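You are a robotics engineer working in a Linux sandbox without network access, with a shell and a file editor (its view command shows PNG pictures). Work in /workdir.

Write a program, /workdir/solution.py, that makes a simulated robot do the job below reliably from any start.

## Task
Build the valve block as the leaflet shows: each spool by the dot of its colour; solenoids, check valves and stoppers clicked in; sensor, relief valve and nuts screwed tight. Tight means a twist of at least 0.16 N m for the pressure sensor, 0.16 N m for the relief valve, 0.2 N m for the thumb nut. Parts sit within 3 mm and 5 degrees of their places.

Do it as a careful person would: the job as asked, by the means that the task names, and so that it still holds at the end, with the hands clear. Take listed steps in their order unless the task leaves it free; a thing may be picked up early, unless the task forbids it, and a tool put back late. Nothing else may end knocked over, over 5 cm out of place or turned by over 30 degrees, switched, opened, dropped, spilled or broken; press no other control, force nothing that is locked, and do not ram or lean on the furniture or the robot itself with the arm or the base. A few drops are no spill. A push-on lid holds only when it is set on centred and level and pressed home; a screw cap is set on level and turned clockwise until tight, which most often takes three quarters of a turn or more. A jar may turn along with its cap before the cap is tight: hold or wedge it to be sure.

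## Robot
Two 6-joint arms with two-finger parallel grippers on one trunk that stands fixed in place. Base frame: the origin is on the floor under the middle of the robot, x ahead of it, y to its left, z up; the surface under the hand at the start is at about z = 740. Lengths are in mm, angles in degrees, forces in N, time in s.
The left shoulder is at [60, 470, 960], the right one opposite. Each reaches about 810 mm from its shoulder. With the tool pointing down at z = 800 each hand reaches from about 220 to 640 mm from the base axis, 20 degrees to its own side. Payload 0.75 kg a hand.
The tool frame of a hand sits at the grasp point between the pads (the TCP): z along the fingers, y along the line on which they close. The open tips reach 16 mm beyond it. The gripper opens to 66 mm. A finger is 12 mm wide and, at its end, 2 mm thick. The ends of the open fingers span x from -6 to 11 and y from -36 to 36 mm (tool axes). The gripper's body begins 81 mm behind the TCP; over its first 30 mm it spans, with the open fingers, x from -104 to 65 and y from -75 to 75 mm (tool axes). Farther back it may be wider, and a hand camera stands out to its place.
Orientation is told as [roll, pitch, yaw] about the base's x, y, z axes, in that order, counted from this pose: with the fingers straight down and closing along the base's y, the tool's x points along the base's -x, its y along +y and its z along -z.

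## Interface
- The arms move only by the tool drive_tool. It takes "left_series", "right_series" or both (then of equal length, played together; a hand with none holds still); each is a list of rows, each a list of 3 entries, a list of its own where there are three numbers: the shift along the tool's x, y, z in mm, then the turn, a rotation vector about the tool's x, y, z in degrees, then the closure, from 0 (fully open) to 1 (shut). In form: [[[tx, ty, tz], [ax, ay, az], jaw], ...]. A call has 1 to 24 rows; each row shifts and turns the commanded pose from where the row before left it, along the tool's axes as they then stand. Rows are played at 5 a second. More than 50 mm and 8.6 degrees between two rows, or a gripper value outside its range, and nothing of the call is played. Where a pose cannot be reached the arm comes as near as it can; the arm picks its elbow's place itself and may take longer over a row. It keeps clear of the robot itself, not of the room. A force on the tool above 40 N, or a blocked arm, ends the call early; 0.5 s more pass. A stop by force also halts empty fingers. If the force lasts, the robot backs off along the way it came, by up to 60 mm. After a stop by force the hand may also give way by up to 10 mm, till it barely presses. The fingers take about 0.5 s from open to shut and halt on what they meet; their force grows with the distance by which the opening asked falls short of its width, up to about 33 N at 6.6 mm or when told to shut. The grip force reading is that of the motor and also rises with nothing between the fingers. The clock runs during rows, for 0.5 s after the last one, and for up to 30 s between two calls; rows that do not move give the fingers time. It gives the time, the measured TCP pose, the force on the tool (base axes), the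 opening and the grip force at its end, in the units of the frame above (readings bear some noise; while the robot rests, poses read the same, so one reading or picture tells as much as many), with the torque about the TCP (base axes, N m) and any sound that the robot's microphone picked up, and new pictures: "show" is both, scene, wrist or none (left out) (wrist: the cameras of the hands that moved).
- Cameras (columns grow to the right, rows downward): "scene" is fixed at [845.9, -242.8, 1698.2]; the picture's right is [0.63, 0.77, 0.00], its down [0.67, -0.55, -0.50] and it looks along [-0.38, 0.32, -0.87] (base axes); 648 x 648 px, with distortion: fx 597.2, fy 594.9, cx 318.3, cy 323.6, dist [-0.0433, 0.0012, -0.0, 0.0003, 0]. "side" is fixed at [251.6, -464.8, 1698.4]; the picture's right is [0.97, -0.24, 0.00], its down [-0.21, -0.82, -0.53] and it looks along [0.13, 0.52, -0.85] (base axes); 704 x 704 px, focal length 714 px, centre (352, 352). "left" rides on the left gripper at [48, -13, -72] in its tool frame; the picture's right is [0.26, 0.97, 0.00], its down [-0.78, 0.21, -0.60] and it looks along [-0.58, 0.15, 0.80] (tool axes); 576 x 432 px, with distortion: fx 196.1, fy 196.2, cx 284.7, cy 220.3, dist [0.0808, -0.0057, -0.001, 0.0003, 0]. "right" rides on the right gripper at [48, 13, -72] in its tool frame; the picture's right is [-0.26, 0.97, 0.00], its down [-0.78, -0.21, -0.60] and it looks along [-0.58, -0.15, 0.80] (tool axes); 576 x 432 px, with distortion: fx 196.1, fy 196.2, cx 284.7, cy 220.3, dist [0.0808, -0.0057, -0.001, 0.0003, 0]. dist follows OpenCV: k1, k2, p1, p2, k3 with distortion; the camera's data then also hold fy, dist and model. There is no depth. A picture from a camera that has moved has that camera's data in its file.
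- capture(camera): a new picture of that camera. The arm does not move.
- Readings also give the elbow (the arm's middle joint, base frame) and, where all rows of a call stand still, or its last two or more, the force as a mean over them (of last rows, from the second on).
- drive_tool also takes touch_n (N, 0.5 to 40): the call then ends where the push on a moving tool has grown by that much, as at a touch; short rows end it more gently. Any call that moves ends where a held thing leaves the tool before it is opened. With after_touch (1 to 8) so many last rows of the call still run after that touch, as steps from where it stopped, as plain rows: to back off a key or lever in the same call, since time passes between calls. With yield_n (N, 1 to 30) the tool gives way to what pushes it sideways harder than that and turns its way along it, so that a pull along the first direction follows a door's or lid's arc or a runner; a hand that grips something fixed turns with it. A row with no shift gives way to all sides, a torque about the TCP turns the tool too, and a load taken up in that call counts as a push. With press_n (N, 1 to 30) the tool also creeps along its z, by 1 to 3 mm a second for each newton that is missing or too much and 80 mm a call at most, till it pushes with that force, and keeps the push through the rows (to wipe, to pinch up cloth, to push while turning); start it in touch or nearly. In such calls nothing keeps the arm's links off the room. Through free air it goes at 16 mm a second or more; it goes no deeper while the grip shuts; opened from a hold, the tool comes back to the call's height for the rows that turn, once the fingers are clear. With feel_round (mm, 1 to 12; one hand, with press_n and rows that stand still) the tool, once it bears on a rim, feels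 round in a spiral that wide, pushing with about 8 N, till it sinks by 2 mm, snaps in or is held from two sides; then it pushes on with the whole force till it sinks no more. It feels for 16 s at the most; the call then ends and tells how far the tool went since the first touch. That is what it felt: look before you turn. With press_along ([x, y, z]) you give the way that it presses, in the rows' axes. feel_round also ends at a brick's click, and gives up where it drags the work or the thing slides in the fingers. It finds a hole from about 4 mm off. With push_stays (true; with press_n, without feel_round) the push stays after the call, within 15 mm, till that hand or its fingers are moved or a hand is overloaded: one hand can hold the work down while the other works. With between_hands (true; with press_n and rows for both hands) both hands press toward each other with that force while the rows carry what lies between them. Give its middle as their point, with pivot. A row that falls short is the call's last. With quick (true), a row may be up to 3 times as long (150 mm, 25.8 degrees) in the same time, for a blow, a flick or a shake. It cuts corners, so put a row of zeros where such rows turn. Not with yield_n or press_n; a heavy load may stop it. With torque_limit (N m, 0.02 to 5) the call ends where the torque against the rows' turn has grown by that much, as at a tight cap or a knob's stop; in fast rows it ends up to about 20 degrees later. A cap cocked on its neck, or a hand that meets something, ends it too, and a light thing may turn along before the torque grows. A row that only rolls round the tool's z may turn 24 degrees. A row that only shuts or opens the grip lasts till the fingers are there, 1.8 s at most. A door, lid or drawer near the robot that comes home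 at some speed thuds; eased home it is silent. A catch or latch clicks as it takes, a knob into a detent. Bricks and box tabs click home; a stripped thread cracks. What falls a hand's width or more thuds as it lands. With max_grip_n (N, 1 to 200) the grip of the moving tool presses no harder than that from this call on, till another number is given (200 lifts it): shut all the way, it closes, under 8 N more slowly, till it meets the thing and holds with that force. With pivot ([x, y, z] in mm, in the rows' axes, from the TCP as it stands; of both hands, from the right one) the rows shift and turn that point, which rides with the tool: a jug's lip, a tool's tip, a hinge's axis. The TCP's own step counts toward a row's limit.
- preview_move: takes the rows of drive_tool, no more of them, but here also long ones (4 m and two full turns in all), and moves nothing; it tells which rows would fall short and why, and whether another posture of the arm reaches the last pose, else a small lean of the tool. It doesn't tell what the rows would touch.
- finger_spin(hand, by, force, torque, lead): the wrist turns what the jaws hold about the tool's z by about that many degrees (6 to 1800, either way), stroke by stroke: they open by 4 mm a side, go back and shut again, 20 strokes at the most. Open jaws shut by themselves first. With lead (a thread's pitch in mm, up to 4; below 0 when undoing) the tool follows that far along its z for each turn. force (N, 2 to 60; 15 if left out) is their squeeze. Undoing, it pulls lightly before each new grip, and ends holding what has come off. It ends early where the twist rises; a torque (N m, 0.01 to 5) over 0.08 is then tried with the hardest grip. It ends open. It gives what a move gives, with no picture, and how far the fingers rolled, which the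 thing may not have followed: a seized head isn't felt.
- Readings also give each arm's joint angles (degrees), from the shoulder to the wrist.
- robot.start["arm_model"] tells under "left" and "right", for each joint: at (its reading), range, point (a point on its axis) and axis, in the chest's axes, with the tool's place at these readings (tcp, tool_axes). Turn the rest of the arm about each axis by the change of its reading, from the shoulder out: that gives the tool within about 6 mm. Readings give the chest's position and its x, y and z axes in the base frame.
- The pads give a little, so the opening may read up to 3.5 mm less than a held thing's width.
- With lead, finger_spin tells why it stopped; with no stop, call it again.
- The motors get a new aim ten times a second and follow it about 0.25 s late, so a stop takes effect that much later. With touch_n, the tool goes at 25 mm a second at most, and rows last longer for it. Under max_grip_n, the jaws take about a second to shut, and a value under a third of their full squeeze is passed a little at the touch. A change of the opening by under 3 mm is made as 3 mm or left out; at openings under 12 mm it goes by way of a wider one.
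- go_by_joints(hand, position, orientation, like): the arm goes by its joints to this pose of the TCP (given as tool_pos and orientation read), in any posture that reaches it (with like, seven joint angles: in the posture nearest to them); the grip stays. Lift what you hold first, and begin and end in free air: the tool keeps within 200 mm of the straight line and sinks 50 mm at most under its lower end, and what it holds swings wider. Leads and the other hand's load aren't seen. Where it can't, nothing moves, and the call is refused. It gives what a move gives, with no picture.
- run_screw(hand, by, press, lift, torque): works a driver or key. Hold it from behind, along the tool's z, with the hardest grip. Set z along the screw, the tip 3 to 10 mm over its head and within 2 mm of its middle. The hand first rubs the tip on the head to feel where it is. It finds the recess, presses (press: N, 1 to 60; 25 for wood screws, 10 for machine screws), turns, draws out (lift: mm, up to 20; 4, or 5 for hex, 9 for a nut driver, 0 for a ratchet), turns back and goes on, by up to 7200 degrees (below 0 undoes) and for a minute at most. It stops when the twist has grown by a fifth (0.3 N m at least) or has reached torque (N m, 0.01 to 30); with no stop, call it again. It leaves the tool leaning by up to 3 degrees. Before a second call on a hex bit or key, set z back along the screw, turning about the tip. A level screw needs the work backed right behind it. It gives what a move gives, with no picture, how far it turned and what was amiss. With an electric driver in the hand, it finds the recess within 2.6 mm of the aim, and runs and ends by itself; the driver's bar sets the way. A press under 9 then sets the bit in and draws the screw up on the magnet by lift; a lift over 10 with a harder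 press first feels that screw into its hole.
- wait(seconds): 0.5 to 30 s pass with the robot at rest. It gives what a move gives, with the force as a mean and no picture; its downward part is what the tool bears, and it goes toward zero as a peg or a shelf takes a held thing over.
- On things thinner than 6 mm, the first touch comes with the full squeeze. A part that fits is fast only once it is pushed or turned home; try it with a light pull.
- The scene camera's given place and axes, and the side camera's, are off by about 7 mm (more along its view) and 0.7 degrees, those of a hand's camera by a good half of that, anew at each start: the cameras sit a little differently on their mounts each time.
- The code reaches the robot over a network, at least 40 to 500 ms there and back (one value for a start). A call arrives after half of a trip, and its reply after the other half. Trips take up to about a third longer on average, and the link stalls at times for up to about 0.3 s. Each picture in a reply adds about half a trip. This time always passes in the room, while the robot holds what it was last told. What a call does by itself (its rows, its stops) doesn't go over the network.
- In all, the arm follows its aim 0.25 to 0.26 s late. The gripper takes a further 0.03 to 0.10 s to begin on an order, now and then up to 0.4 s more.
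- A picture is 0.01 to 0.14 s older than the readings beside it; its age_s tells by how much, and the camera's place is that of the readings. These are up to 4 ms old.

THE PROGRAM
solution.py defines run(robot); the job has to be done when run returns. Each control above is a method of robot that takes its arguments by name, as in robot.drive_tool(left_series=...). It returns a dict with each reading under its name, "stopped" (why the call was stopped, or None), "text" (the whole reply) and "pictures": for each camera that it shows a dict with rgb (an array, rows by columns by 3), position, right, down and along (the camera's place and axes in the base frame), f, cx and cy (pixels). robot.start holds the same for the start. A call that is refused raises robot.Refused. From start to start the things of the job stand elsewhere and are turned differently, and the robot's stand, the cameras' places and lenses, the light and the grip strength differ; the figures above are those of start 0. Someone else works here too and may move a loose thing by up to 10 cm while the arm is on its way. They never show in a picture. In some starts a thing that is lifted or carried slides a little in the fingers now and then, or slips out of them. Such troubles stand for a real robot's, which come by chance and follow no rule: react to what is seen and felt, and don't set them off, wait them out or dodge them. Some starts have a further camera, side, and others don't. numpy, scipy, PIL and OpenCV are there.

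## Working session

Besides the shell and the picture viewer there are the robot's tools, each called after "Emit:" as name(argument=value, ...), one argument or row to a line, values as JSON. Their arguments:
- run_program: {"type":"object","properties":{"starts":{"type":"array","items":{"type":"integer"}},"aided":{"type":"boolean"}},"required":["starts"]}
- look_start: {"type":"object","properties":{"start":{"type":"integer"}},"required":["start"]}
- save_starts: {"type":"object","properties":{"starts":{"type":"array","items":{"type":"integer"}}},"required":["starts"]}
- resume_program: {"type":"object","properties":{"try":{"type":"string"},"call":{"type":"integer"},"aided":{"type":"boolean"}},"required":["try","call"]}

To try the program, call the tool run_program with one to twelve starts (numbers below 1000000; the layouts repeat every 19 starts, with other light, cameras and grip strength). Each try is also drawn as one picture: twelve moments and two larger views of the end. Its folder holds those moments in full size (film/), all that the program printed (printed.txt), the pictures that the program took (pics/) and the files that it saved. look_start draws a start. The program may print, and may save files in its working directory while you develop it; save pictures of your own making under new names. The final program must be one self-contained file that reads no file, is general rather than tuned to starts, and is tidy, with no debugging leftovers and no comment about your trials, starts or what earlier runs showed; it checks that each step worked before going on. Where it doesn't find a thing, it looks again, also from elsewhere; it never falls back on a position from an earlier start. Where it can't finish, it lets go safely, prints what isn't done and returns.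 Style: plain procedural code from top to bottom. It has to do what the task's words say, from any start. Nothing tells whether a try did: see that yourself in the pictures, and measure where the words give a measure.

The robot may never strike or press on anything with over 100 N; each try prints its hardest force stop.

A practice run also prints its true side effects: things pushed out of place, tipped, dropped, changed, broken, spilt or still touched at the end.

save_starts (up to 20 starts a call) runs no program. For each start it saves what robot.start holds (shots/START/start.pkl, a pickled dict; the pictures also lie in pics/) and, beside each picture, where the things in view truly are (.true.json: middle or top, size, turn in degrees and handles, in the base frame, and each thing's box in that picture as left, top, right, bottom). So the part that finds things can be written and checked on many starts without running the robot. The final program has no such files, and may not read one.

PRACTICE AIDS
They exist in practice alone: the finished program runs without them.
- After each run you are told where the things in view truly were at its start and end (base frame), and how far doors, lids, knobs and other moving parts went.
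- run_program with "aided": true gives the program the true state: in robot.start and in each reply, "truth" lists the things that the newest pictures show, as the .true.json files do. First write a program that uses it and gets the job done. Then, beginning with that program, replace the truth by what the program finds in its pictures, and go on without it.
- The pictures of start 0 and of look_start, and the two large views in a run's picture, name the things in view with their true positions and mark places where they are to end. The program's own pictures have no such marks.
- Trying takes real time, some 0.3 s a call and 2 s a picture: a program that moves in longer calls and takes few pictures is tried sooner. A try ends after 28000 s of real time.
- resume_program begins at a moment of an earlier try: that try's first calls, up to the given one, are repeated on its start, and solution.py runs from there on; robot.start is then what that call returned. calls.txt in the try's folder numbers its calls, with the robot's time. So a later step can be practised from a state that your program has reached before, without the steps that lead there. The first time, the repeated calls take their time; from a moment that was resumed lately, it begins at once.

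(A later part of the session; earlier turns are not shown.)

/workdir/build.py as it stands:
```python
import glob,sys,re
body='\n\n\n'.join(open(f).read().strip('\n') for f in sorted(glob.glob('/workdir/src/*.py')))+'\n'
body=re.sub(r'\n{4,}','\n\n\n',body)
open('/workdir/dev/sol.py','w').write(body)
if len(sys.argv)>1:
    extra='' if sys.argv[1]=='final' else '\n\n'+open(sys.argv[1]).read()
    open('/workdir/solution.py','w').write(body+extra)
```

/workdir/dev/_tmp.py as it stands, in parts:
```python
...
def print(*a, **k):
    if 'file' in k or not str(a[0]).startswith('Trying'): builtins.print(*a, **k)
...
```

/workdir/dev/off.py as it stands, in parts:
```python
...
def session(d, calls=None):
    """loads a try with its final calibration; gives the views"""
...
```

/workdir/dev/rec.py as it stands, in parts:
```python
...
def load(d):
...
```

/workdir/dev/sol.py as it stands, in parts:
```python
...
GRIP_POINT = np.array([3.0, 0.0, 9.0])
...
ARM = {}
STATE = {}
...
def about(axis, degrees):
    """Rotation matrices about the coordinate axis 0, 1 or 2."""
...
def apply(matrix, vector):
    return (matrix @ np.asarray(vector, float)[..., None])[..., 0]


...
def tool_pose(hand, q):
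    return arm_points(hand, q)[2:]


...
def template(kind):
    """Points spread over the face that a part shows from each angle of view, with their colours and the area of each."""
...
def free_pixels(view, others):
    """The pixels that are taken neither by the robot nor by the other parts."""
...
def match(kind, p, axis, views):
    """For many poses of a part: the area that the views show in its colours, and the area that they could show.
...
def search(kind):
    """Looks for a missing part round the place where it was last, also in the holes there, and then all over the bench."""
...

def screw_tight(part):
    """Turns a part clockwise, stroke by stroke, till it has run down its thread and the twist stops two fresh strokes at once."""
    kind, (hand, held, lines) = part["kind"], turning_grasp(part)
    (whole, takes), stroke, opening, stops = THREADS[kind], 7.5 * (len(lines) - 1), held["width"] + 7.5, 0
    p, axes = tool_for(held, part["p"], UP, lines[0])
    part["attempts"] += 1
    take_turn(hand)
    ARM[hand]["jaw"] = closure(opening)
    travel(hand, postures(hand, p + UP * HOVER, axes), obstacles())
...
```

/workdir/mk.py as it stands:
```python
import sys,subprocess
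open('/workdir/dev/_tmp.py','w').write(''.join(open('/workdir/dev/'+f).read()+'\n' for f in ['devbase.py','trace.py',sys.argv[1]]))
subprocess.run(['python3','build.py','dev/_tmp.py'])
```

```bash
cd /workdir && cat > drops.py <<'E'
import glob,re,numpy as np
rows=[]
for d in sorted(glob.glob('runs/0[23][0-9]_start*')):
    if int(d[5:8])<22: continue
    try: L=open(d+'/log.txt').read().split('\n')
    except: continue
    kind=None; last=None
    for i,l in enumerate(L):
        m=re.search(r'take_up <(\w+) ([a-z ]+) ([-\d,]+) .*-> (\w+) ([-\d,]+)',l)
        if m: kind=m.group(2); src=m.group(3); dst=m.group(4)+' '+m.group(5)
        m=re.search(r' \. (\w) (\d+) ([-\d.,]+) m',l)
        if m:
            pos=np.array(m.group(3).split(','),float)
            if 'left the tool' in l:
                found='LOST'
                for l2 in L[i:i+400]:
                    m2=re.search(r'loose <%s ([-\d,]+)'%kind,l2)
                    if m2: found=found.replace('LOST','')+' '+m2.group(1)
                    if 'best_move' in l2 or 'look_before' in l2: break
                end='ok' if 'is built' in open(d+'/printed.txt').read() else 'FAIL'
                print(d[5:].replace('_start',':'),kind,src,'->',dst,'| row',re.search(r'row (\d+)',l).group(1),'/',m.group(2),'from',last.round().astype(int),'at',pos.round().astype(int),end)
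            last=pos
E
python3 drops.py | tail -75
```

```text
023:7 blue spool 371,395,764 -> seat 522,-26,784 | row 6 / 6 from [-122  442  -10] at [-122  442   29] FAIL
025:20 solenoid 608,26,754 -> table 456,577,754 | row 6 / 6 from [ 96  -7 -32] at [106   7  10] ok
025:26 check valve 385,-301,748 -> seat 472,-102,794 | row 6 / 6 from [-118 -233  -45] at [-118 -234   -3] ok
025:28 red spool 562,655,748 -> table 352,651,748 | row 6 / 6 from [ 88 617   5] at [-124  612    8] ok
025:28 solenoid 325,468,754 -> seat 515,28,820 | row 6 / 24 from [-168  431    1] at [-68 387  13] ok
025:28 solenoid 613,255,754 -> table 324,469,772 | row 9 / 20 from [121 235   8] at [  5 330  41] ok
025:29 solenoid 713,151,754 -> table 325,95,754 | row 7 / 20 from [249 353   2] at [141 311  26] ok
025:30 blue spool 464,457,768 -> seat 466,29,784 | row 8 / 13 from [ 20 362  41] at [79 72 81] FAIL
025:30 solenoid 474,583,756 -> seat 467,161,820 | row 4 / 21 from [ 41 483   2] at [ 54 410  15] FAIL
025:30 solenoid 295,360,754 -> seat 466,29,820 | row 9 / 24 from [-151  275    0] at [-42 217  51] FAIL
025:36 relief valve 578,-299,754 -> table 385,-658,754 | row 8 / 12 from [ 151 -189    2] at [  83 -468   14] ok
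025:36 check valve 383,-646,748 -> seat 418,-153,794 | row 11 / 18 from [ -55 -562    5] at [  32 -187  117] ok
025:36 stopper 616,-350,751 -> seat 418,-117,798 | row 1 / 11 from [ 172 -250   17] at [ 172 -237   28] ok
025:37 nut 300,-18,753 -> seat 467,197,857 | row 5 / 10 from [-146 -122   11] at [-21  -2 102] ok
026:39 check valve 418,-199,748 -> seat 474,-9,794 | row 6 / 6 from [-104 -244  -42] at [-107 -243    0] ok
026:41 solenoid 442,637,754 -> seat 522,223,820 | row 5 / 19 from [-58 492  -2] at [-12 398  20] ok
026:44 stopper 700,-284,750 -> table 332,-464,750 | row 6 / 6 from [ 252 -378  -38] at [ 248 -378   -8] ok
026:45 solenoid 338,105,754 -> seat 521,19,820 | row 8 / 23 from [-172  147    9] at [-118  129   31] ok
026:45 solenoid 369,75,755 -> table 386,-466,772 | row 4 / 21 from [-162  115    7] at [-87  57 100] ok
026:46 relief valve 521,-151,775 -> seat 418,9,806 | row 6 / 6 from [  78 -247    4] at [  79 -247   49] ok
027:50 blue spool 361,396,764 -> seat 464,34,784 | row 6 / 6 from [-80 296  -7] at [-81 296  37] ok
027:50 solenoid 542,103,754 -> table 423,619,754 | row 6 / 6 from [104  20 -37] at [104  20   5] ok
027:52 stopper 517,-336,752 -> seat 414,117,798 | row 10 / 20 from [  74 -432   18] at [  68 -165  128] ok
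027:54 blue spool 368,205,764 -> seat 466,-166,784 | row 12 / 24 from [-76 300  35] at [-24 138  75] ok
027:54 solenoid 613,148,754 -> table 345,475,754 | row 12 / 16 from [151 243   5] at [  7 526  18] ok
027:54 solenoid 470,-603,754 -> seat 466,-122,820 | row 7 / 18 from [  33 -490    2] at [  56 -278   77] ok
027:58 solenoid 360,649,749 -> seat 526,66,820 | row 1 / 21 from [-132  611    0] at [-128  607    2] ok
027:64 red spool 340,186,764 -> seat 521,18,784 | row 6 / 6 from [-160  234   -6] at [-160  233   38] ok
027:64 solenoid 338,104,755 -> seat 521,-26,820 | row 6 / 6 from [-167  154  -33] at [-172  148   10] ok
029:112 strainer 350,-399,763 -> seat 418,-9,783 | row 6 / 6 from [ -95 -300   -8] at [ -95 -301   37] ok
029:112 check valve 275,-468,748 -> seat 418,-45,793 | row 4 / 23 from [-151 -371    2] at [ -88 -365   10] ok
029:112 stopper 616,-351,751 -> seat 418,-81,797 | row 1 / 13 from [ 171 -253   14] at [ 173 -248   23] ok
029:75 solenoid 275,-474,754 -> seat 467,79,819 | row 6 / 20 from [-157 -575    2] at [  -3 -490   46] ok
029:77 solenoid 349,460,755 -> seat 525,112,820 | row 10 / 20 from [-143  414    3] at [-10 219  76] ok
029:77 nut 559,-385,753 -> seat 523,-50,858 | row 6 / 6 from [  58 -431  -30] at [  58 -431   14] ok
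029:77 relief valve 574,-205,774 -> seat 473,-44,806 | row 6 / 6 from [  76 -248    5] at [  75 -249   49] ok
029:81 solenoid 278,443,754 -> seat 469,266,820 | row 10 / 20 from [-157  259    9] at [-53 202  62] ok
029:83 strap 375,-48,759 -> seat 522,-48,841 | row 1 / 7 from [-126   -2   14] at [-123    2   21] ok
029:83 nut 475,-335,753 -> seat 523,-144,857 | row 6 / 8 from [ -25 -287   12] at [  27 -114  114] ok
029:83 check valve 385,-302,748 -> seat 472,6,794 | row 6 / 6 from [-118 -238  -41] at [-118 -238    1] ok
031:111 solenoid 572,-50,754 -> table 328,80,754 | row 4 / 4 from [-115  188    6] at [-112  190  -25] FAIL
031:111 solenoid 328,80,755 -> seat 467,-123,820 | row 5 / 21 from [-124  178    5] at [-66 109  73] FAIL
032:85 strap 370,49,759 -> seat 517,50,841 | row 6 / 6 from [-125    0  -30] at [-127    3   14] ok
033:92 solenoid 349,145,754 -> seat 468,-78,820 | row 9 / 22 from [-99 258   0] at [-51 168  52] ok
033:92 solenoid 614,149,756 -> table 333,459,754 | row 6 / 6 from [165 240 -30] at [151 244  12] ok
033:92 sensor 304,-327,752 -> seat 418,-10,816 | row 1 / 19 from [-127 -219    3] at [-126 -219    7] ok
033:92 check valve 292,-254,748 -> seat 417,-154,794 | row 6 / 6 from [-142 -171  -44] at [-141 -171    1] ok
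034:194 red spool 353,8,764 -> seat 425,-168,784 | row 6 / 6 from [-49 158  -5] at [-49 158  39] ok
034:194 red spool 278,106,764 -> seat 424,-80,784 | row 6 / 6 from [-125  253   -7] at [-125  253   39] ok
034:194 relief valve 580,-417,752 -> seat 376,-237,806 | row 5 / 23 from [ 156 -266    8] at [ 124 -198   65] ok
034:197 red spool 340,185,764 -> seat 521,18,784 | row 6 / 6 from [-162  230   -8] at [-162  230   36] ok
034:199 relief valve 650,-100,752 -> table 368,-298,754 | row 6 / 6 from [ 147 -167  -35] at [ 133 -162    9] ok
034:199 relief valve 647,-109,752 -> table 522,-452,754 | row 6 / 6 from [ 160 -141  -36] at [ 152 -137    9] ok
034:203 nut 606,-323,753 -> seat 466,-104,856 | row 5 / 7 from [22 95 92] at [ 23 100 100] FAIL
034:204 red spool 373,291,764 -> seat 464,77,784 | row 6 / 6 from [-67 190  -8] at [-68 190  36] FAIL
034:204 strap 318,98,760 -> seat 464,99,841 | row 6 / 6 from [-124   -5  -28] at [-124   -5   15] FAIL
034:204 nut 416,-303,754 -> table 329,-12,753 | row 5 / 10 from [ -24 -402   12] at [ -33 -249   27] FAIL
034:204 relief valve 572,61,752 -> seat 414,9,806 | row 6 / 23 from [134  -7   5] at [ 92 -36  85] FAIL
034:204 stopper 358,-125,751 -> seat 414,117,798 | row 6 / 10 from [ -86 -219   14] at [-21 -91 104] FAIL
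034:222 sensor 572,-86,753 -> table 313,-17,752 | row 5 / 10 from [128 101   9] at [ -1 183  77] FAIL
034:224 check valve 615,-37,748 -> table 508,-447,748 | row 6 / 6 from [166 -30 -39] at [166 -28   2] FAIL
034:224 stopper 464,-150,751 -> seat 425,18,798 | row 1 / 15 from [  11 -151  -21] at [  18 -147   26] FAIL
034:224 stopper 464,-150,751 -> seat 425,18,798 | row 6 / 6 from [   6 -150  -26] at [  -5 -150   18] FAIL
034:224 stopper 465,-149,752 -> seat 425,18,798 | row 6 / 6 from [   5 -149  -26] at [  -7 -153   17] FAIL
034:224 stopper 464,-150,751 -> seat 425,18,798 | row 6 / 6 from [   6 -148  -26] at [  -4 -149   17] FAIL
034:224 stopper 464,-150,753 -> seat 425,18,798 | row 6 / 6 from [   4 -148  -24] at [  -8 -149   13] FAIL
034:224 stopper 464,-150,752 -> seat 425,18,798 | row 6 / 6 from [   4 -148  -26] at [ -11 -149   12] FAIL
034:224 stopper 464,-150,753 -> seat 425,18,798 | row 6 / 6 from [   3 -146  -27] at [ -14 -144   14] FAIL
034:224 stopper 464,-150,753 -> seat 425,18,798 | row 6 / 6 from [   2 -148  -28] at [ -18 -149    8] FAIL
034:224 stopper 464,-150,752 -> seat 425,18,798 | row 6 / 6 from [   2 -147  -29] at [ -17 -145    9] FAIL
034:224 stopper 464,-150,752 -> seat 425,18,798 | row 6 / 6 from [   3 -146  -29] at [ -18 -144   11] FAIL
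034:224 stopper 465,-150,753 -> seat 425,18,798 | row 6 / 6 from [   2 -149  -24] at [   1 -148   20] FAIL
034:224 stopper 464,-149,752 -> seat 425,18,798 | row 6 / 6 from [   4 -146  -28] at [ -11 -145   14] FAIL
036:224 None 305,-276,751 -> seat 419,-117,798 | row 2 / 2 from [  11 -153  -23] at [  17 -152   -5] FAIL
037:224 None 305,-276,751 -> seat 419,-117,798 | row 6 / 6 from [   6 -150  -22] at [  -4 -149    8] FAIL
```

```bash
cd /workdir && cat dev/off.py; grep -n "^def " src/40_parts.py src/30_fixtures.py src/35_bench.py | cut -c1-110; sed -n '/^def make_view/,/^def place_view/p' src/*.py;  sed -n '/^def rated/,/^def overlap/p' src/40_parts.py | head -120
```

```text
import os; os.environ['OPENBLAS_NUM_THREADS']='1'
import sys,pickle,time,json,glob; sys.path.insert(0,'/workdir/dev')
from sol import *; import sol
from rec import load, rgb
np.set_printoptions(precision=2,suppress=True,linewidth=170)
class Fake:
    def __init__(s,st): s.start=st
def shot(s):
    d=pickle.load(open(f'/workdir/shots/{s}/start.pkl','rb')); begin(Fake(d)); return d
def truth(s):
    seen={}
    for f in glob.glob(f'/workdir/shots/{s}/pics/*.true.json'):
        for t in json.load(open(f))['things']: seen[(t['name'],tuple(t['centre']))]=t
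    return list(seen.values())
def pic(p): return dict(p,rgb=rgb(p))
def save(a,n='a'): cv2.imwrite(f'/workdir/v/{n}.png',np.ascontiguousarray(a[:,:,::-1]))
def tile(ims,cols):
    h=max(i.shape[0] for i in ims); w=max(i.shape[1] for i in ims); W=np.zeros((h*((len(ims)+cols-1)//cols),w*cols,3),np.uint8)
    for k,i in enumerate(ims): W[k//cols*h:k//cols*h+i.shape[0],k%cols*w:k%cols*w+i.shape[1]]=i
    return W
def session(d, calls=None):
    """loads a try with its final calibration; gives the views"""
    L=load(d); A,S=pickle.load(open(d+'/cal.pkl','rb')); STATE.clear(); ARM.update(A); STATE.update(S)
    for k in [k for k in STATE if isinstance(k,tuple)]: del STATE[k]
    for a in ARM.values(): a['calibrated']=True; a['barred']=[]
    V=[]
    for e in L:
        take_readings(e['rep'])
        if calls is not None and e['n'] not in calls: continue
        for c,p in e['rep']['pictures'].items():
            v=make_view(pic(p),c); v['n']=e['n']; v['note']=e['note']; v['truth']=e['rep'].get('truth'); V.append(v)
    return V,L
NAMES={'shift solenoid':'solenoid','oil strainer':'strainer','port stopper':'stopper','thumb nut':'nut','pressure sensor':'sensor','retaining strap':'strap'}
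def truth_parts(L):
    seen={}
    for e in L:
        for t in e['rep'].get('truth') or []: seen[(t['name'],tuple(t['centre']))]=t
    return list(seen.values())
def to_mine(T):
    """truth entries in the calibrated frame"""
    B=STATE['fixture']['block']; B0=np.array([round((B[0]-45)/50)*50+45,round(B[1]/50)*50,797.])
    return [dict(t,kind=NAMES.get(t['name'],t['name']),p=on_fixture('block',np.array(t['centre'])-B0)) for t in T]
def crop(v,tg,k=3,half=40,up=UP):
    d=unit(tg-v['p']); r=unit(np.cross(d,up+[1e-3,0,0])); u=np.cross(r,d)
    g=np.arange(-half,half,1/k); X=tg+g[None,:,None]*r-g[:,None,None]*u
    return cv2.remap(v['rgb'],project(v,X).astype(np.float32),None,cv2.INTER_CUBIC),X
def overlay(v,part,k=4,half=40,up=UP):
    im,X=crop(v,part['p'],k,half,up); t,c=cast(part,v['p'],unit(X-v['p'])); t=np.minimum(t,1e4)
    e=(c!=np.roll(c,1,0))|(c!=np.roll(c,1,1))|(np.abs(t-np.roll(t,1,0))>3)|(np.abs(t-np.roll(t,1,1))>3)
    o=im.copy(); o[e]=(255,255,255); return im,o
src/40_parts.py:3:def stack(kind):
src/40_parts.py:14:def half_length(kind):
src/40_parts.py:18:def frames(kind, p, axis, eye):
src/40_parts.py:26:def cast_strap(part, origin, directions):
src/40_parts.py:38:def cast(part, origin, directions):
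src/40_parts.py:62:def rims(kind):
src/40_parts.py:85:def hull_points(part):
src/40_parts.py:89:def template(kind):
src/40_parts.py:111:def part_edges(part, view):
src/40_parts.py:138:def pixel_index(view, uv):
src/40_parts.py:145:def part_pixels(view, part):
src/40_parts.py:157:def free_pixels(view, others):
src/40_parts.py:168:def before_fixtures(view, points, index):
src/40_parts.py:173:def match(kind, p, axis, views):
src/40_parts.py:194:def gap_below(kind, p, axis):
src/40_parts.py:207:def oddness(kind, p, axis):
src/40_parts.py:217:def best_views(views, p, count):
src/40_parts.py:230:def climb(kind, p, axis, views, sizes):
src/40_parts.py:248:def piece_height(kind, colours):
src/40_parts.py:254:def guesses(kind, colours, places):
src/40_parts.py:266:def blobs(view, colours, least, most):
src/40_parts.py:280:def explain(kinds, colours, view, pixel, place, views):
src/40_parts.py:298:def find_parts(views, known, wanted, doubtful=(), centre=np.zeros(3), reach=np.inf):
src/40_parts.py:343:def overlap(one, other):
src/40_parts.py:349:def found_edges(part, view, reach):
src/40_parts.py:369:def fit_part(part, views, reaches, prior):
src/40_parts.py:395:def refine(part, views):
src/40_parts.py:415:def rated(part, views):
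src/30_fixtures.py:3:def make_view(picture, camera):
src/30_fixtures.py:17:def place_view(view):
src/30_fixtures.py:28:def outline(view, points, widen=0):
src/30_fixtures.py:41:def hidden_pixels(view):
src/30_fixtures.py:59:def unseen(view, uv):
src/30_fixtures.py:65:def mark_points(name, count, scale=1.0, extra=0.0):
src/30_fixtures.py:70:def log_green(view):
src/30_fixtures.py:74:def find_fixture(view, name, likely=None):
src/30_fixtures.py:107:def catch_fixture(view, name, degrees):
src/30_fixtures.py:135:def mark_edges(view, name, reach):
src/30_fixtures.py:158:def fit_fixture(view, name, start, spread, reaches):
src/30_fixtures.py:181:def sight(view, name, degrees):
src/30_fixtures.py:197:def calibrate():
src/30_fixtures.py:238:def begin(robot):
src/35_bench.py:3:def bench_grid(step):
src/35_bench.py:9:def balance_colours(views):
src/35_bench.py:24:def likelihoods(view):
src/35_bench.py:41:def box_points(pose, half):
src/35_bench.py:48:def leaflet_points(pose, local):
src/35_bench.py:52:def leaflet_pixels(view, lowest):
src/35_bench.py:59:def fixture_depth(view):
src/35_bench.py:73:def evidence(view):
src/35_bench.py:105:def mat_pixels(view):
src/35_bench.py:111:def find_bench(views):
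def make_view(picture, camera):
    """A picture with its camera's data, placed by the present calibration."""
    u, _, v = np.linalg.svd(np.array([picture["right"], picture["down"], picture["along"]], float).T)
    view = {"camera": camera, "rgb": np.ascontiguousarray(picture["rgb"]),
            "f": np.array([picture["f"], picture.get("fy", picture["f"])], float),
            "centre": np.array([picture["cx"], picture["cy"]], float),
            "dist": np.array(picture.get("dist", np.zeros(5)), float),
            "told": (np.array(picture["position"], float), u @ v),
            "read": {hand: arm["read"].copy() for hand, arm in ARM.items()},
            "width": {hand: arm["width"] for hand, arm in ARM.items()}}
    place_view(view)
    return view


def place_view(view):
def rated(part, views):
    """A part with the share of it that looks right in some views, and how much of it they could show."""
    shown, possible = match(part["kind"], part["p"][None], part["axis"][None], views)
    return {**part, "share": shown[0] / max(possible[0], 1.0), "seen": possible[0] / (template(part["kind"])[2].mean() * 110)}
```

```bash
cd /workdir && sed -n 17,64p src/30_fixtures.py; sed -n 155,247p src/40_parts.py; sed -n 345,415p src/40_parts.py; sed -n 59,104p src/35_bench.py; ls t*.py | tr '\n' ' '; grep -l "note'\]\['held'\]\|note'\].get('held')" t*.py dev/*.py
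```

```text
def place_view(view):
    camera = view["camera"]
    if camera in SIDE:
        view["p"], view["axes"] = camera_pose(camera, view["read"][camera], ARM[camera]["error"])
    else:
        error = STATE["camera error"][camera]
        view["p"], view["axes"] = view["told"][0] + error[:3], turn(error[3:]) @ view["told"][1]
    view["hidden"] = hidden_pixels(view)
    view.pop("evidence", None)


def outline(view, points, widen=0):
    """A mask of the pixels that the convex body round some points covers."""
    mask = np.zeros(view["rgb"].shape[:2], np.uint8)
    c = (points - view["p"]) @ view["axes"]
    uv = pixels(view, c[c[:, 2] > 0.3 * np.linalg.norm(c, axis=1)])
    if len(uv) > 2:
        hull = cv2.convexHull(uv.round().astype(np.int32))
        cv2.fillConvexPoly(mask, hull, 1)
        if widen:
            cv2.polylines(mask, [hull], True, 1, 2 * widen)
    return mask


def hidden_pixels(view):
    """The pixels that show the robot itself."""
    hidden = 0
    for hand, arm in ARM.items():
        elbow, wrist, p, axes = arm_points(hand, view["read"][hand] + arm["error"][:6])
        for finger in finger_points(view["width"][hand]):
            for piece in (finger[finger[:, 2] > -65], finger[finger[:, 2] < -40] + [4, 0, 3]):
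                hidden = hidden | outline(view, p + piece @ axes.T, 3 if arm["calibrated"] else 14)
        if hand == view["camera"]:
            hidden[int(len(hidden) * RAIL_IN_PICTURE):] = 1
        else:
            hidden = hidden | outline(view, p + body_points(hand) @ axes.T, 3)
            ball = np.vstack([ring(8), UP, -UP]) * 50
            for ends in ((STATE["shoulder"][hand], elbow), (elbow, wrist)):
                hidden = hidden | outline(view, np.vstack([end + ball for end in ends]))
    return hidden


def unseen(view, uv):
    return sample(view["hidden"], uv, 1) > 0


# ---------------------------------------------------------------- fixtures and calibration



def free_pixels(view, others):
    """The pixels that are taken neither by the robot nor by the other parts."""
    taken = view["hidden"].copy()
    taken[[0, -1]] = taken[:, [0, -1]] = 1
    for part in others:
        if in_picture(view, project(view, part["p"]), -150):
            taken |= part_pixels(view, part)
    view["free"] = taken == 0
    return view


def before_fixtures(view, points, index):
    """Tells for points at some pixels whether they lie in front of the table and the fixtures."""
    return ((points - view["p"].astype(np.float32)) ** 2).sum(-1) < (view["depth"].take(index) + 2.0) ** 2


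def match(kind, p, axis, views):
    """For many poses of a part: the area that the views show in its colours, and the area that they could show.

    Something unknown may hide it in one view out of three or more.
    """
    points, colours, areas = template(kind)
    shown, possible = [], 0
    for view in views:
        frame, angle = frames(kind, p, axis, view["p"])
        row = np.round(angle / 10).astype(int)
        world = (p[:, None] + points[row] @ frame).astype(np.float32)
        index = pixel_index(view, project(view, world))
        value = evidence(view).take(colours[row] * view["free"].size + index)
        free = view["free"].take(index) & before_fixtures(view, world, index)
        shiny = (colours == CLASSES.index("steel"))[row]
        weight = free * np.where(shiny, 0.4, 1.0) * areas[row, None]
        shown.append((weight * np.maximum(value, np.where(shiny, -50, -100))).sum(1) / 100)
        possible = possible + (weight * np.where(value == 0, 0.3, 1.0)).sum(1)
    return (np.sum(shown, 0) - 0.8 * np.minimum(np.min(shown, 0), 0) * (len(views) > 2)) / len(views), possible / len(views)


def gap_below(kind, p, axis):
    """How far parts in these poses float above the table and fixtures; negative where they sink into them."""
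    if kind == "strap":
        under = p[:, None] + axis[:, None] * np.arange(-100, 101, 8.0)[:, None] - UP * STRAP_THICKNESS / 2
    else:
        low, high, radii, _ = stack(kind)
        down = unit(axis * axis[:, 2:] - UP + [1e-6, 0, 0])
        along = np.linspace(low, high, 3).T
        under = p[:, None, None] + axis[:, None, None] * along[..., None] + down[:, None, None] * radii[:, None, None]
        under = under.reshape(len(p), -1, 3)
    return (under[..., 2] - height_at(STATE["heights"], under)).min(1)


def oddness(kind, p, axis):
    """How unlikely it is that parts rest in these poses, from 0 up."""
    gap = gap_below(kind, p, axis)
    pocket = (axis[:, 2] > 0.98) & (height_at(STATE["heights"], p) > TABLE_Z + 14)
    gap = np.where(pocket & (gap < 0), np.minimum(gap + 14, 0), gap)
    tilt = np.degrees(np.arccos(np.clip(np.abs(axis[:, 2]), 0, 1)))
    return (np.minimum(np.abs(gap) / 25, 1.5) + np.minimum(np.minimum(tilt, 90 - tilt) / 150, 0.1)
            + 0.05 * (axis[:, 2] < -0.5))


def best_views(views, p, count):
    """The views that show a place best."""
    around, rated = p + np.vstack([ring(4) * 9, UP * 8]), []
    for k, view in enumerate(views):
        uv = project(view, around)
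        if in_picture(view, uv, 2).any():
            seen = (in_picture(view, uv, 2) & ~unseen(view, uv) & in_sight(STATE["heights"], around, view["p"])).mean()
            if seen > 0.5:
                rated.append((view["camera"] not in SIDE, np.linalg.norm(view["p"] - p) / view["f"][0] / seen ** 3, k))
    good = [views[k] for _, coarse, k in sorted(rated) if coarse < 3.2][:count]
    return good[:2] + [view for view in good[2:] if view["camera"] in SIDE]


def climb(kind, p, axis, views, sizes):
    """Random search from the best of some poses of a part. Gives the part with its merit."""
    random, area = np.random.default_rng(0), template(kind)[2].mean() * 110
    turning = 150 / half_length(kind)
    for size in tuple(sizes) + (0,):
        shown, possible = match(kind, p, axis, views)
        merit = shown - 0.5 * area * oddness(kind, p, axis)
        best = np.argsort(-merit)[:3]
        if size:
            p, axis = np.repeat(p[best], 14, 0), np.repeat(axis[best], 14, 0)
            jump = random.normal(size=(2, len(p), 3)) * size * (np.arange(len(p)) % 14 > 0)[:, None]
            jump[:, 1::2, 2] = 0
            jump[1, 1::2] *= np.abs(axis[1::2, 2:]) < 0.99
            p, axis = p + jump[0] * 2.5, unit(axis + jump[1] * np.radians(turning))
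    k = best[0]
    return {"kind": kind, "p": p[k], "axis": axis[k], "merit": merit[k], "share": merit[k] / max(possible[k], 0.3 * area)}


    cores = [part["p"] + part["axis"] * np.linspace(-1, 1, 25)[:, None] * (half_length(part["kind"]) - 6) for part in (one, other)]
    return np.linalg.norm(cores[0][:, None] - cores[1], axis=2).min() < (16 if "strap" in (one["kind"], other["kind"]) else 8)


def found_edges(part, view, reach):
    """The edges of a part that a view shows: point, pixel found, normal and weight."""
    points, uv, normal, inner, outer = part_edges(part, view)
    offsets = np.arange(-reach - 2, reach + 2.01, 0.5)
    line = uv[:, None] + normal[:, None] * offsets[:, None]
    index, strength = pixel_index(view, line), evidence(view).reshape(len(CLASSES), -1)
    inside = (strength[inner[:, None], index] - strength[outer[:, None], index] * (outer > 0)[:, None]) / 100.0
    step = ndimage.convolve1d(inside, [-1, -1, -1, -1, 0, 1, 1, 1, 1], axis=1)[:, 4:-4] / 4
    colour = np.sqrt(sample(view["rgb"], line).astype(np.float32))
    slope = np.linalg.norm(ndimage.gaussian_filter1d(colour, 1.2, axis=1, order=1), axis=2)[:, 4:-4]
    value = slope * np.clip(step, 0, 1) * view["free"].ravel()[index][:, 4:-4]
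    k = np.clip(value.argmax(1), 1, value.shape[1] - 2)
    a, b, c = (value[np.arange(len(k)), k + d] for d in (-1, 0, 1))
    offset = offsets[k + 4] + np.clip(0.25 * (a - c) / np.minimum(a - 2 * b + c, -1e-6), -0.5, 0.5)
    free = np.take_along_axis(view["free"].ravel()[index], k[:, None] + [1, 4, 7], 1).all(1)
    good = ((b >= np.maximum(a, c)) & (b > 0.05) & free & (points[:, 2] > height_at(STATE["heights"], points) - 0.5)
            & before_fixtures(view, points, index[:, len(offsets) // 2]))
    return points[good], (uv + normal * offset[:, None])[good], normal[good], np.minimum(b[good] / 0.3, 1)


def fit_part(part, views, reaches, prior):
    """Moves a part onto its edges in the views. The prior gives further misses for a set of places and axes."""
    p, axis, steps = part["p"], part["axis"], np.vstack([np.zeros(5), np.eye(5) * 0.01])
    for reach in reaches:
        scales = [np.linalg.norm(view["p"] - p) / view["f"][0] for view in views]
        edges = [found_edges({**part, "p": p, "axis": axis}, view, np.ceil(max(reach / scale, 1.5)))
                 for view, scale in zip(views, scales)]
        across, x = np.array(square_to(axis)), np.zeros(5)
        for _ in range(3):
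            tried = x + steps
            turns = turn(tried[:, 3:] @ across)
            misses = [prior(p + tried[:, :3], turns @ axis)]
            weights = [np.ones(misses[0].shape[1])]
            for view, scale, (points, found, normal, weight) in zip(views, scales, edges):
                moved = p + tried[:, None, :3] + (points - p) @ back(turns)
                misses.append(((project(view, moved) - found) * normal).sum(2) * scale)
                weights.append(weight / (1 + (misses[-1][0] / max(0.25 * reach, 0.5 * scale)) ** 2)
                               * 25 / max(weight.sum(), 25) / (0.2 + 0.6 * scale) ** 2)
            miss, weight = np.hstack(misses), np.concatenate(weights)
            slope = (miss[1:] - miss[0]).T / 0.01
            information = slope.T @ (slope * weight[:, None]) + np.diag([0.02] * 3 + [0.004] * 2)
            x = x - np.linalg.solve(information, slope.T @ (weight * miss[0]))
        p, axis = p + x[:3], turn(x[3:] @ across) @ axis
    return {**part, "p": p, "axis": axis}


def refine(part, views):
    """The exact pose of a resting part. One that nearly stands or lies level is taken to do so."""
    kind, slope = part["kind"], LYING_SLOPE.get(part["kind"], 0.0)

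    def resting(weight, level):
        def prior(p, axis):
            tilt = np.degrees(axis[:, :2]) if abs(axis[0, 2]) > 0.7 else np.degrees(axis[:, 2:]) - slope
            gap = gap_below(kind, p[:1], axis[:1]) + p[:, 2] - p[0, 2]
            return np.column_stack([tilt * level, gap * weight * (abs(gap[0]) < 5)])
        return prior

    part = fit_part(part, views, (4, 2.5, 1.5), resting(0.4, 0.03))
    tilt = angle_between(part["axis"], UP)
    if slope and abs(tilt + slope - 90) < 8:
        part = fit_part(part, views, (1.5,), resting(4.0, 0.4))
    elif min(tilt, abs(tilt - 90), 180 - tilt) < min(110 / half_length(kind), 8):
        part = fit_part(part, views, (1.5,), resting(4.0, 2.0))
    return rated(part, views)


def rated(part, views):
def fixture_depth(view):
    """How far each pixel's line of sight runs till it meets the table or a fixture."""
    height, width = view["rgb"].shape[:2]
    ways = rays(view, np.stack(np.meshgrid(np.arange(0.5, width, 2), np.arange(0.5, height, 2)), -1)).astype(np.float32)
    depth = (TABLE_Z - view["p"][2]) / np.minimum(ways[..., 2], -0.01)
    for pose, half, _ in fixed_boxes():
        covered, frame = outline(view, box_points(pose, half), 3)[::2, ::2] > 0, about(2, pose[3])
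        sides = np.array([[-half[0], -half[1], -200], [half[0], half[1], 0]]) - (view["p"] - pose[:3]) @ frame
        meets = sides[:, None] / (ways[covered] @ frame + 1e-9)
        entry = meets.min(0).max(1)
        depth[covered] = np.where((entry > 0) & (entry < meets.max(0).min(1)), np.minimum(depth[covered], entry), depth[covered])
    return cv2.resize(depth.astype(np.float32), (width, height), interpolation=0)


def evidence(view):
    """For each colour, how much more a pixel looks like it than like the bare scene there: -100 to 100."""
    if "evidence" not in view:
        like = likelihoods(view)
        coarse = np.stack(np.meshgrid(*(np.arange(0, size, 4.0) + 1.5 for size in like.shape[:0:-1])), -1)
        spot = on_level(view, coarse, TABLE_Z)[..., :2]
        low, high = STATE["bench"]
        bench = cv2.resize(((spot > low) & (spot < high)).all(-1).astype(np.uint8), like.shape[:0:-1], interpolation=0)
        if "leaflet" in STATE:
            bench[leaflet_pixels(view, 0.1) > 0] = 0
        front = on_fixture("block", [(x, y, z) for y in (-85, -30, 30, 85) for x, z in ((-48, -15), (-48, -45), (-64, -45))])
        card = leaflet_pixels(view, 0) if "leaflet" in STATE else 0
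        ground = {"tray": (1 - bench) | card, "steel": 1 - bench, "black": 1 - bench, "red": 0 * bench, "blue": 0 * bench}
        for pose, half, colour in fixed_boxes():
            covered = outline(view, box_points(pose, half), 2)
            for name in {"tray": ("tray",), "steel": ("steel", "black", "tray"), "black": ("black",)}[colour]:
                ground[name] = ground[name] | covered
        for y in BORE_Y:
            covered = outline(view, on_fixture("block", ring(8) * 6 + [DOT_X, y, 0]), 2)
            ground["red"], ground["blue"] = ground["red"] | covered, ground["blue"] | covered
        bare = np.maximum(like[0], -40)
        for name, covered in ground.items():
            bare = np.where(covered, np.maximum(bare, like[CLASSES.index(name)]), bare)
        rival = np.maximum(like.max(0) - 25, bare)
        view["evidence"] = np.clip(3 * (like - rival), -100, 100).astype(np.int8)
        black = view["evidence"][CLASSES.index("black")]
        black[(black < 0) & ((view["rgb"] * STATE["gain"][view["camera"]]).max(2) < MIRRORED_MAT)] = 0
        view["depth"] = fixture_depth(view)
        view["bench"] = bench & ~outline(view, front, 2) if view["p"][0] < front[:, 0].max() else bench
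    return view["evidence"]


t1.py t10.py t100.py t101.py t102.py t103.py t104.py t105.py t11.py t12.py t13.py t14.py t15.py t16.py t17.py t18.py t19.py t2.py t20.py t21.py t22.py t23.py t24.py t25.py t26.py t27.py t28.py t3.py t30.py t31.py t32.py t33.py t34.py t35.py t36.py t37.py t38.py t39.py t4.py t40.py t41.py t42.py t43.py t44.py t45.py t5.py t50.py t51.py t52.py t53.py t54.py t55.py t56.py t57.py t58.py t59.py t6.py t60.py t61.py t62.py t63.py t64.py t65.py t66.py t67.py t68.py t7.py t70.py t71.py t72.py t73.py t74.py t75.py t76.py t77.py t78.py t79.py t8.py t80.py t81.py t82.py t83.py t84.py t85.py t86.py t87.py t88.py t89.py t9.py t90.py t91.py t92.py t93.py t94.py t95.py t96.py t97.py t98.py t99.py tr.py t41.py
t65.py
t66.py
t75.py
t77.py
t80.py
t93.py
t94.py
```

```bash
cd /workdir && python3 build.py >/dev/null; cat > t106.py <<'E'
import sys; sys.path.insert(0,'/workdir/dev')
from off import *
import re
for d in sys.argv[1:]:
    L=load(d)
    calls={e['n'] for e in L if e['rep']['pictures'] and e['note'].get('held')}
    V,L=session(d,calls)
    log=open(d+'/log.txt').read().split('\n')
    for v in V:
        h=v['note']['held']; hand=v['camera']
        if v['width'][hand]>h['grip']+3 or v['width'][hand]<3 or h['kind']=='strap': continue
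        P,A=tool_pose(hand,v['read'][hand]+ARM[hand]['error'][:6])
        if (A@h['axis'])[2]<0.9 or P[2]<815: continue
        v=free_pixels(v,[])
        sw,dx,dz=(a.ravel() for a in np.meshgrid(np.arange(-60,61,5.0),np.arange(-4,4.1,2),np.arange(-4,4.1,2)))
        R=about(1,sw)
        ps=GRIP_POINT+apply(R,h['p']-GRIP_POINT)+np.column_stack([dx,0*dx,dz]); ax=apply(R,h['axis'])
        sh,po=match(h['kind'],P+ps@A.T,ax@A.T,[v])
        near=np.abs(sw)<=10; far=np.abs(sw)>=25
        area=template(h['kind'])[2].mean()*110
        k=sh.argmax(); k0=np.nonzero((sw==0)&(dx==0)&(dz==0))[0][0]
        i=[j for j,l in enumerate(log) if l.startswith('[%d|'%v['n'])][0]
        res='?'; tries=0
        for l in log[i:i+150]:
            if 'TROUBLE' in l: res=l.split('TROUBLE')[1]; break
            if 'best_move' in l or 'do_step' in l or 'screw_tight' in l: res='ok'; break
            tries+=' . ' in l
        print(d[5:].replace('_start',':'),v['n'],h['kind'].replace(' ','_'),'b%.0f'%np.degrees(np.arctan2(h['axis'][0],-h['axis'][2])),'best',sw[k],dx[k],dz[k],'share0 %.2f near %.2f far %.2f seen %.2f'%(sh[k0]/max(po[k0],1),sh[near].max()/area,sh[far].max()/area,po[k0]/area),tries,res,flush=True)
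E
(timeout 200 python3 t106.py runs/034_start{194,195,197,199,200,203} > /tmp/a.txt 2>&1 &) ; timeout 200 python3 t106.py runs/034_start{204,205,206,207,222,226} > /tmp/b.txt 2>&1; sleep 5; cat /tmp/a.txt /tmp/b.txt > /tmp/c.txt; wc -l /tmp/c.txt; grep relief /tmp/c.txt; grep -v " ok$" /tmp/c.txt | grep -v relief
```

```text
136 /tmp/c.txt
034:194 496 relief_valve b-44 best 0.0 -2.0 4.0 share0 0.67 near 0.70 far 0.57 seen 0.97 14 ok
034:195 497 relief_valve b-45 best -10.0 -2.0 4.0 share0 0.69 near 0.66 far 0.49 seen 0.88 14 ok
034:197 50 relief_valve b-0 best 10.0 -4.0 4.0 share0 0.68 near 0.53 far 0.51 seen 0.74 39  the fingers did not get down beside the solenoid
034:197 74 relief_valve b-8 best 5.0 -2.0 4.0 share0 0.64 near 0.60 far 0.51 seen 0.85 15  the fingers did not get down beside the solenoid
034:197 618 relief_valve b-0 best 10.0 -4.0 4.0 share0 0.69 near 0.56 far 0.50 seen 0.73 14 ok
034:199 540 relief_valve b-45 best 0.0 2.0 -2.0 share0 0.62 near 0.59 far 0.44 seen 0.84 11 ok
034:204 557 relief_valve b-45 best -5.0 -2.0 4.0 share0 0.70 near 0.68 far 0.54 seen 0.94 20 ok
034:205 458 relief_valve b-45 best -5.0 -2.0 4.0 share0 0.64 near 0.57 far 0.42 seen 0.85 24  the relief valve did not go in
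034:205 483 relief_valve b-45 best -5.0 -2.0 4.0 share0 0.65 near 0.59 far 0.44 seen 0.85 6 ok
034:205 498 relief_valve b0 best 10.0 -4.0 4.0 share0 0.53 near 0.45 far 0.40 seen 0.64 12 ok
034:206 519 relief_valve b-0 best 10.0 -4.0 4.0 share0 0.62 near 0.55 far 0.50 seen 0.73 12 ok
034:206 664 stopper b-0 best 0.0 -2.0 2.0 share0 0.44 near 0.28 far 0.14 seen 0.45 7  the stopper did not go in
Traceback (most recent call last):
  File "/workdir/t106.py", line 5, in <module>
    L=load(d)
  File "/workdir/dev/rec.py", line 20, in load
    with open(d+'/log.pkl','rb') as f:
         ~~~~^^^^^^^^^^^^^^^^^^^
FileNotFoundError: [Errno 2] No such file or directory: 'runs/034_start207/log.pkl'
```

```bash
cd /workdir && cat > dev/e33.py <<'E'
_steps = do_step
def do_step(seats):
    block = STATE['fixture']['block']
    wedged = any(p['kind'] in ('check valve', 'stopper') and abs(p['p'][1] - block[1] + 150) < 12 and abs(p['p'][0] - block[0]) < 40 for p in STATE['loose'])
    if STATE.get('gap') or seats[0]['kind'] == 'check valve': return False
    return _steps(seats)
_early = fetch_early
def fetch_early(steps):
    block = STATE['fixture']['block']
    STATE['gap'] = any(p['kind'] in ('check valve', 'stopper') and abs(p['p'][1] - block[1] + 150) < 12 and abs(p['p'][0] - block[0]) < 40 for p in STATE['loose'])
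    _early(steps)
E
python3 mk.py e33.py
```

```text
(no output)
```

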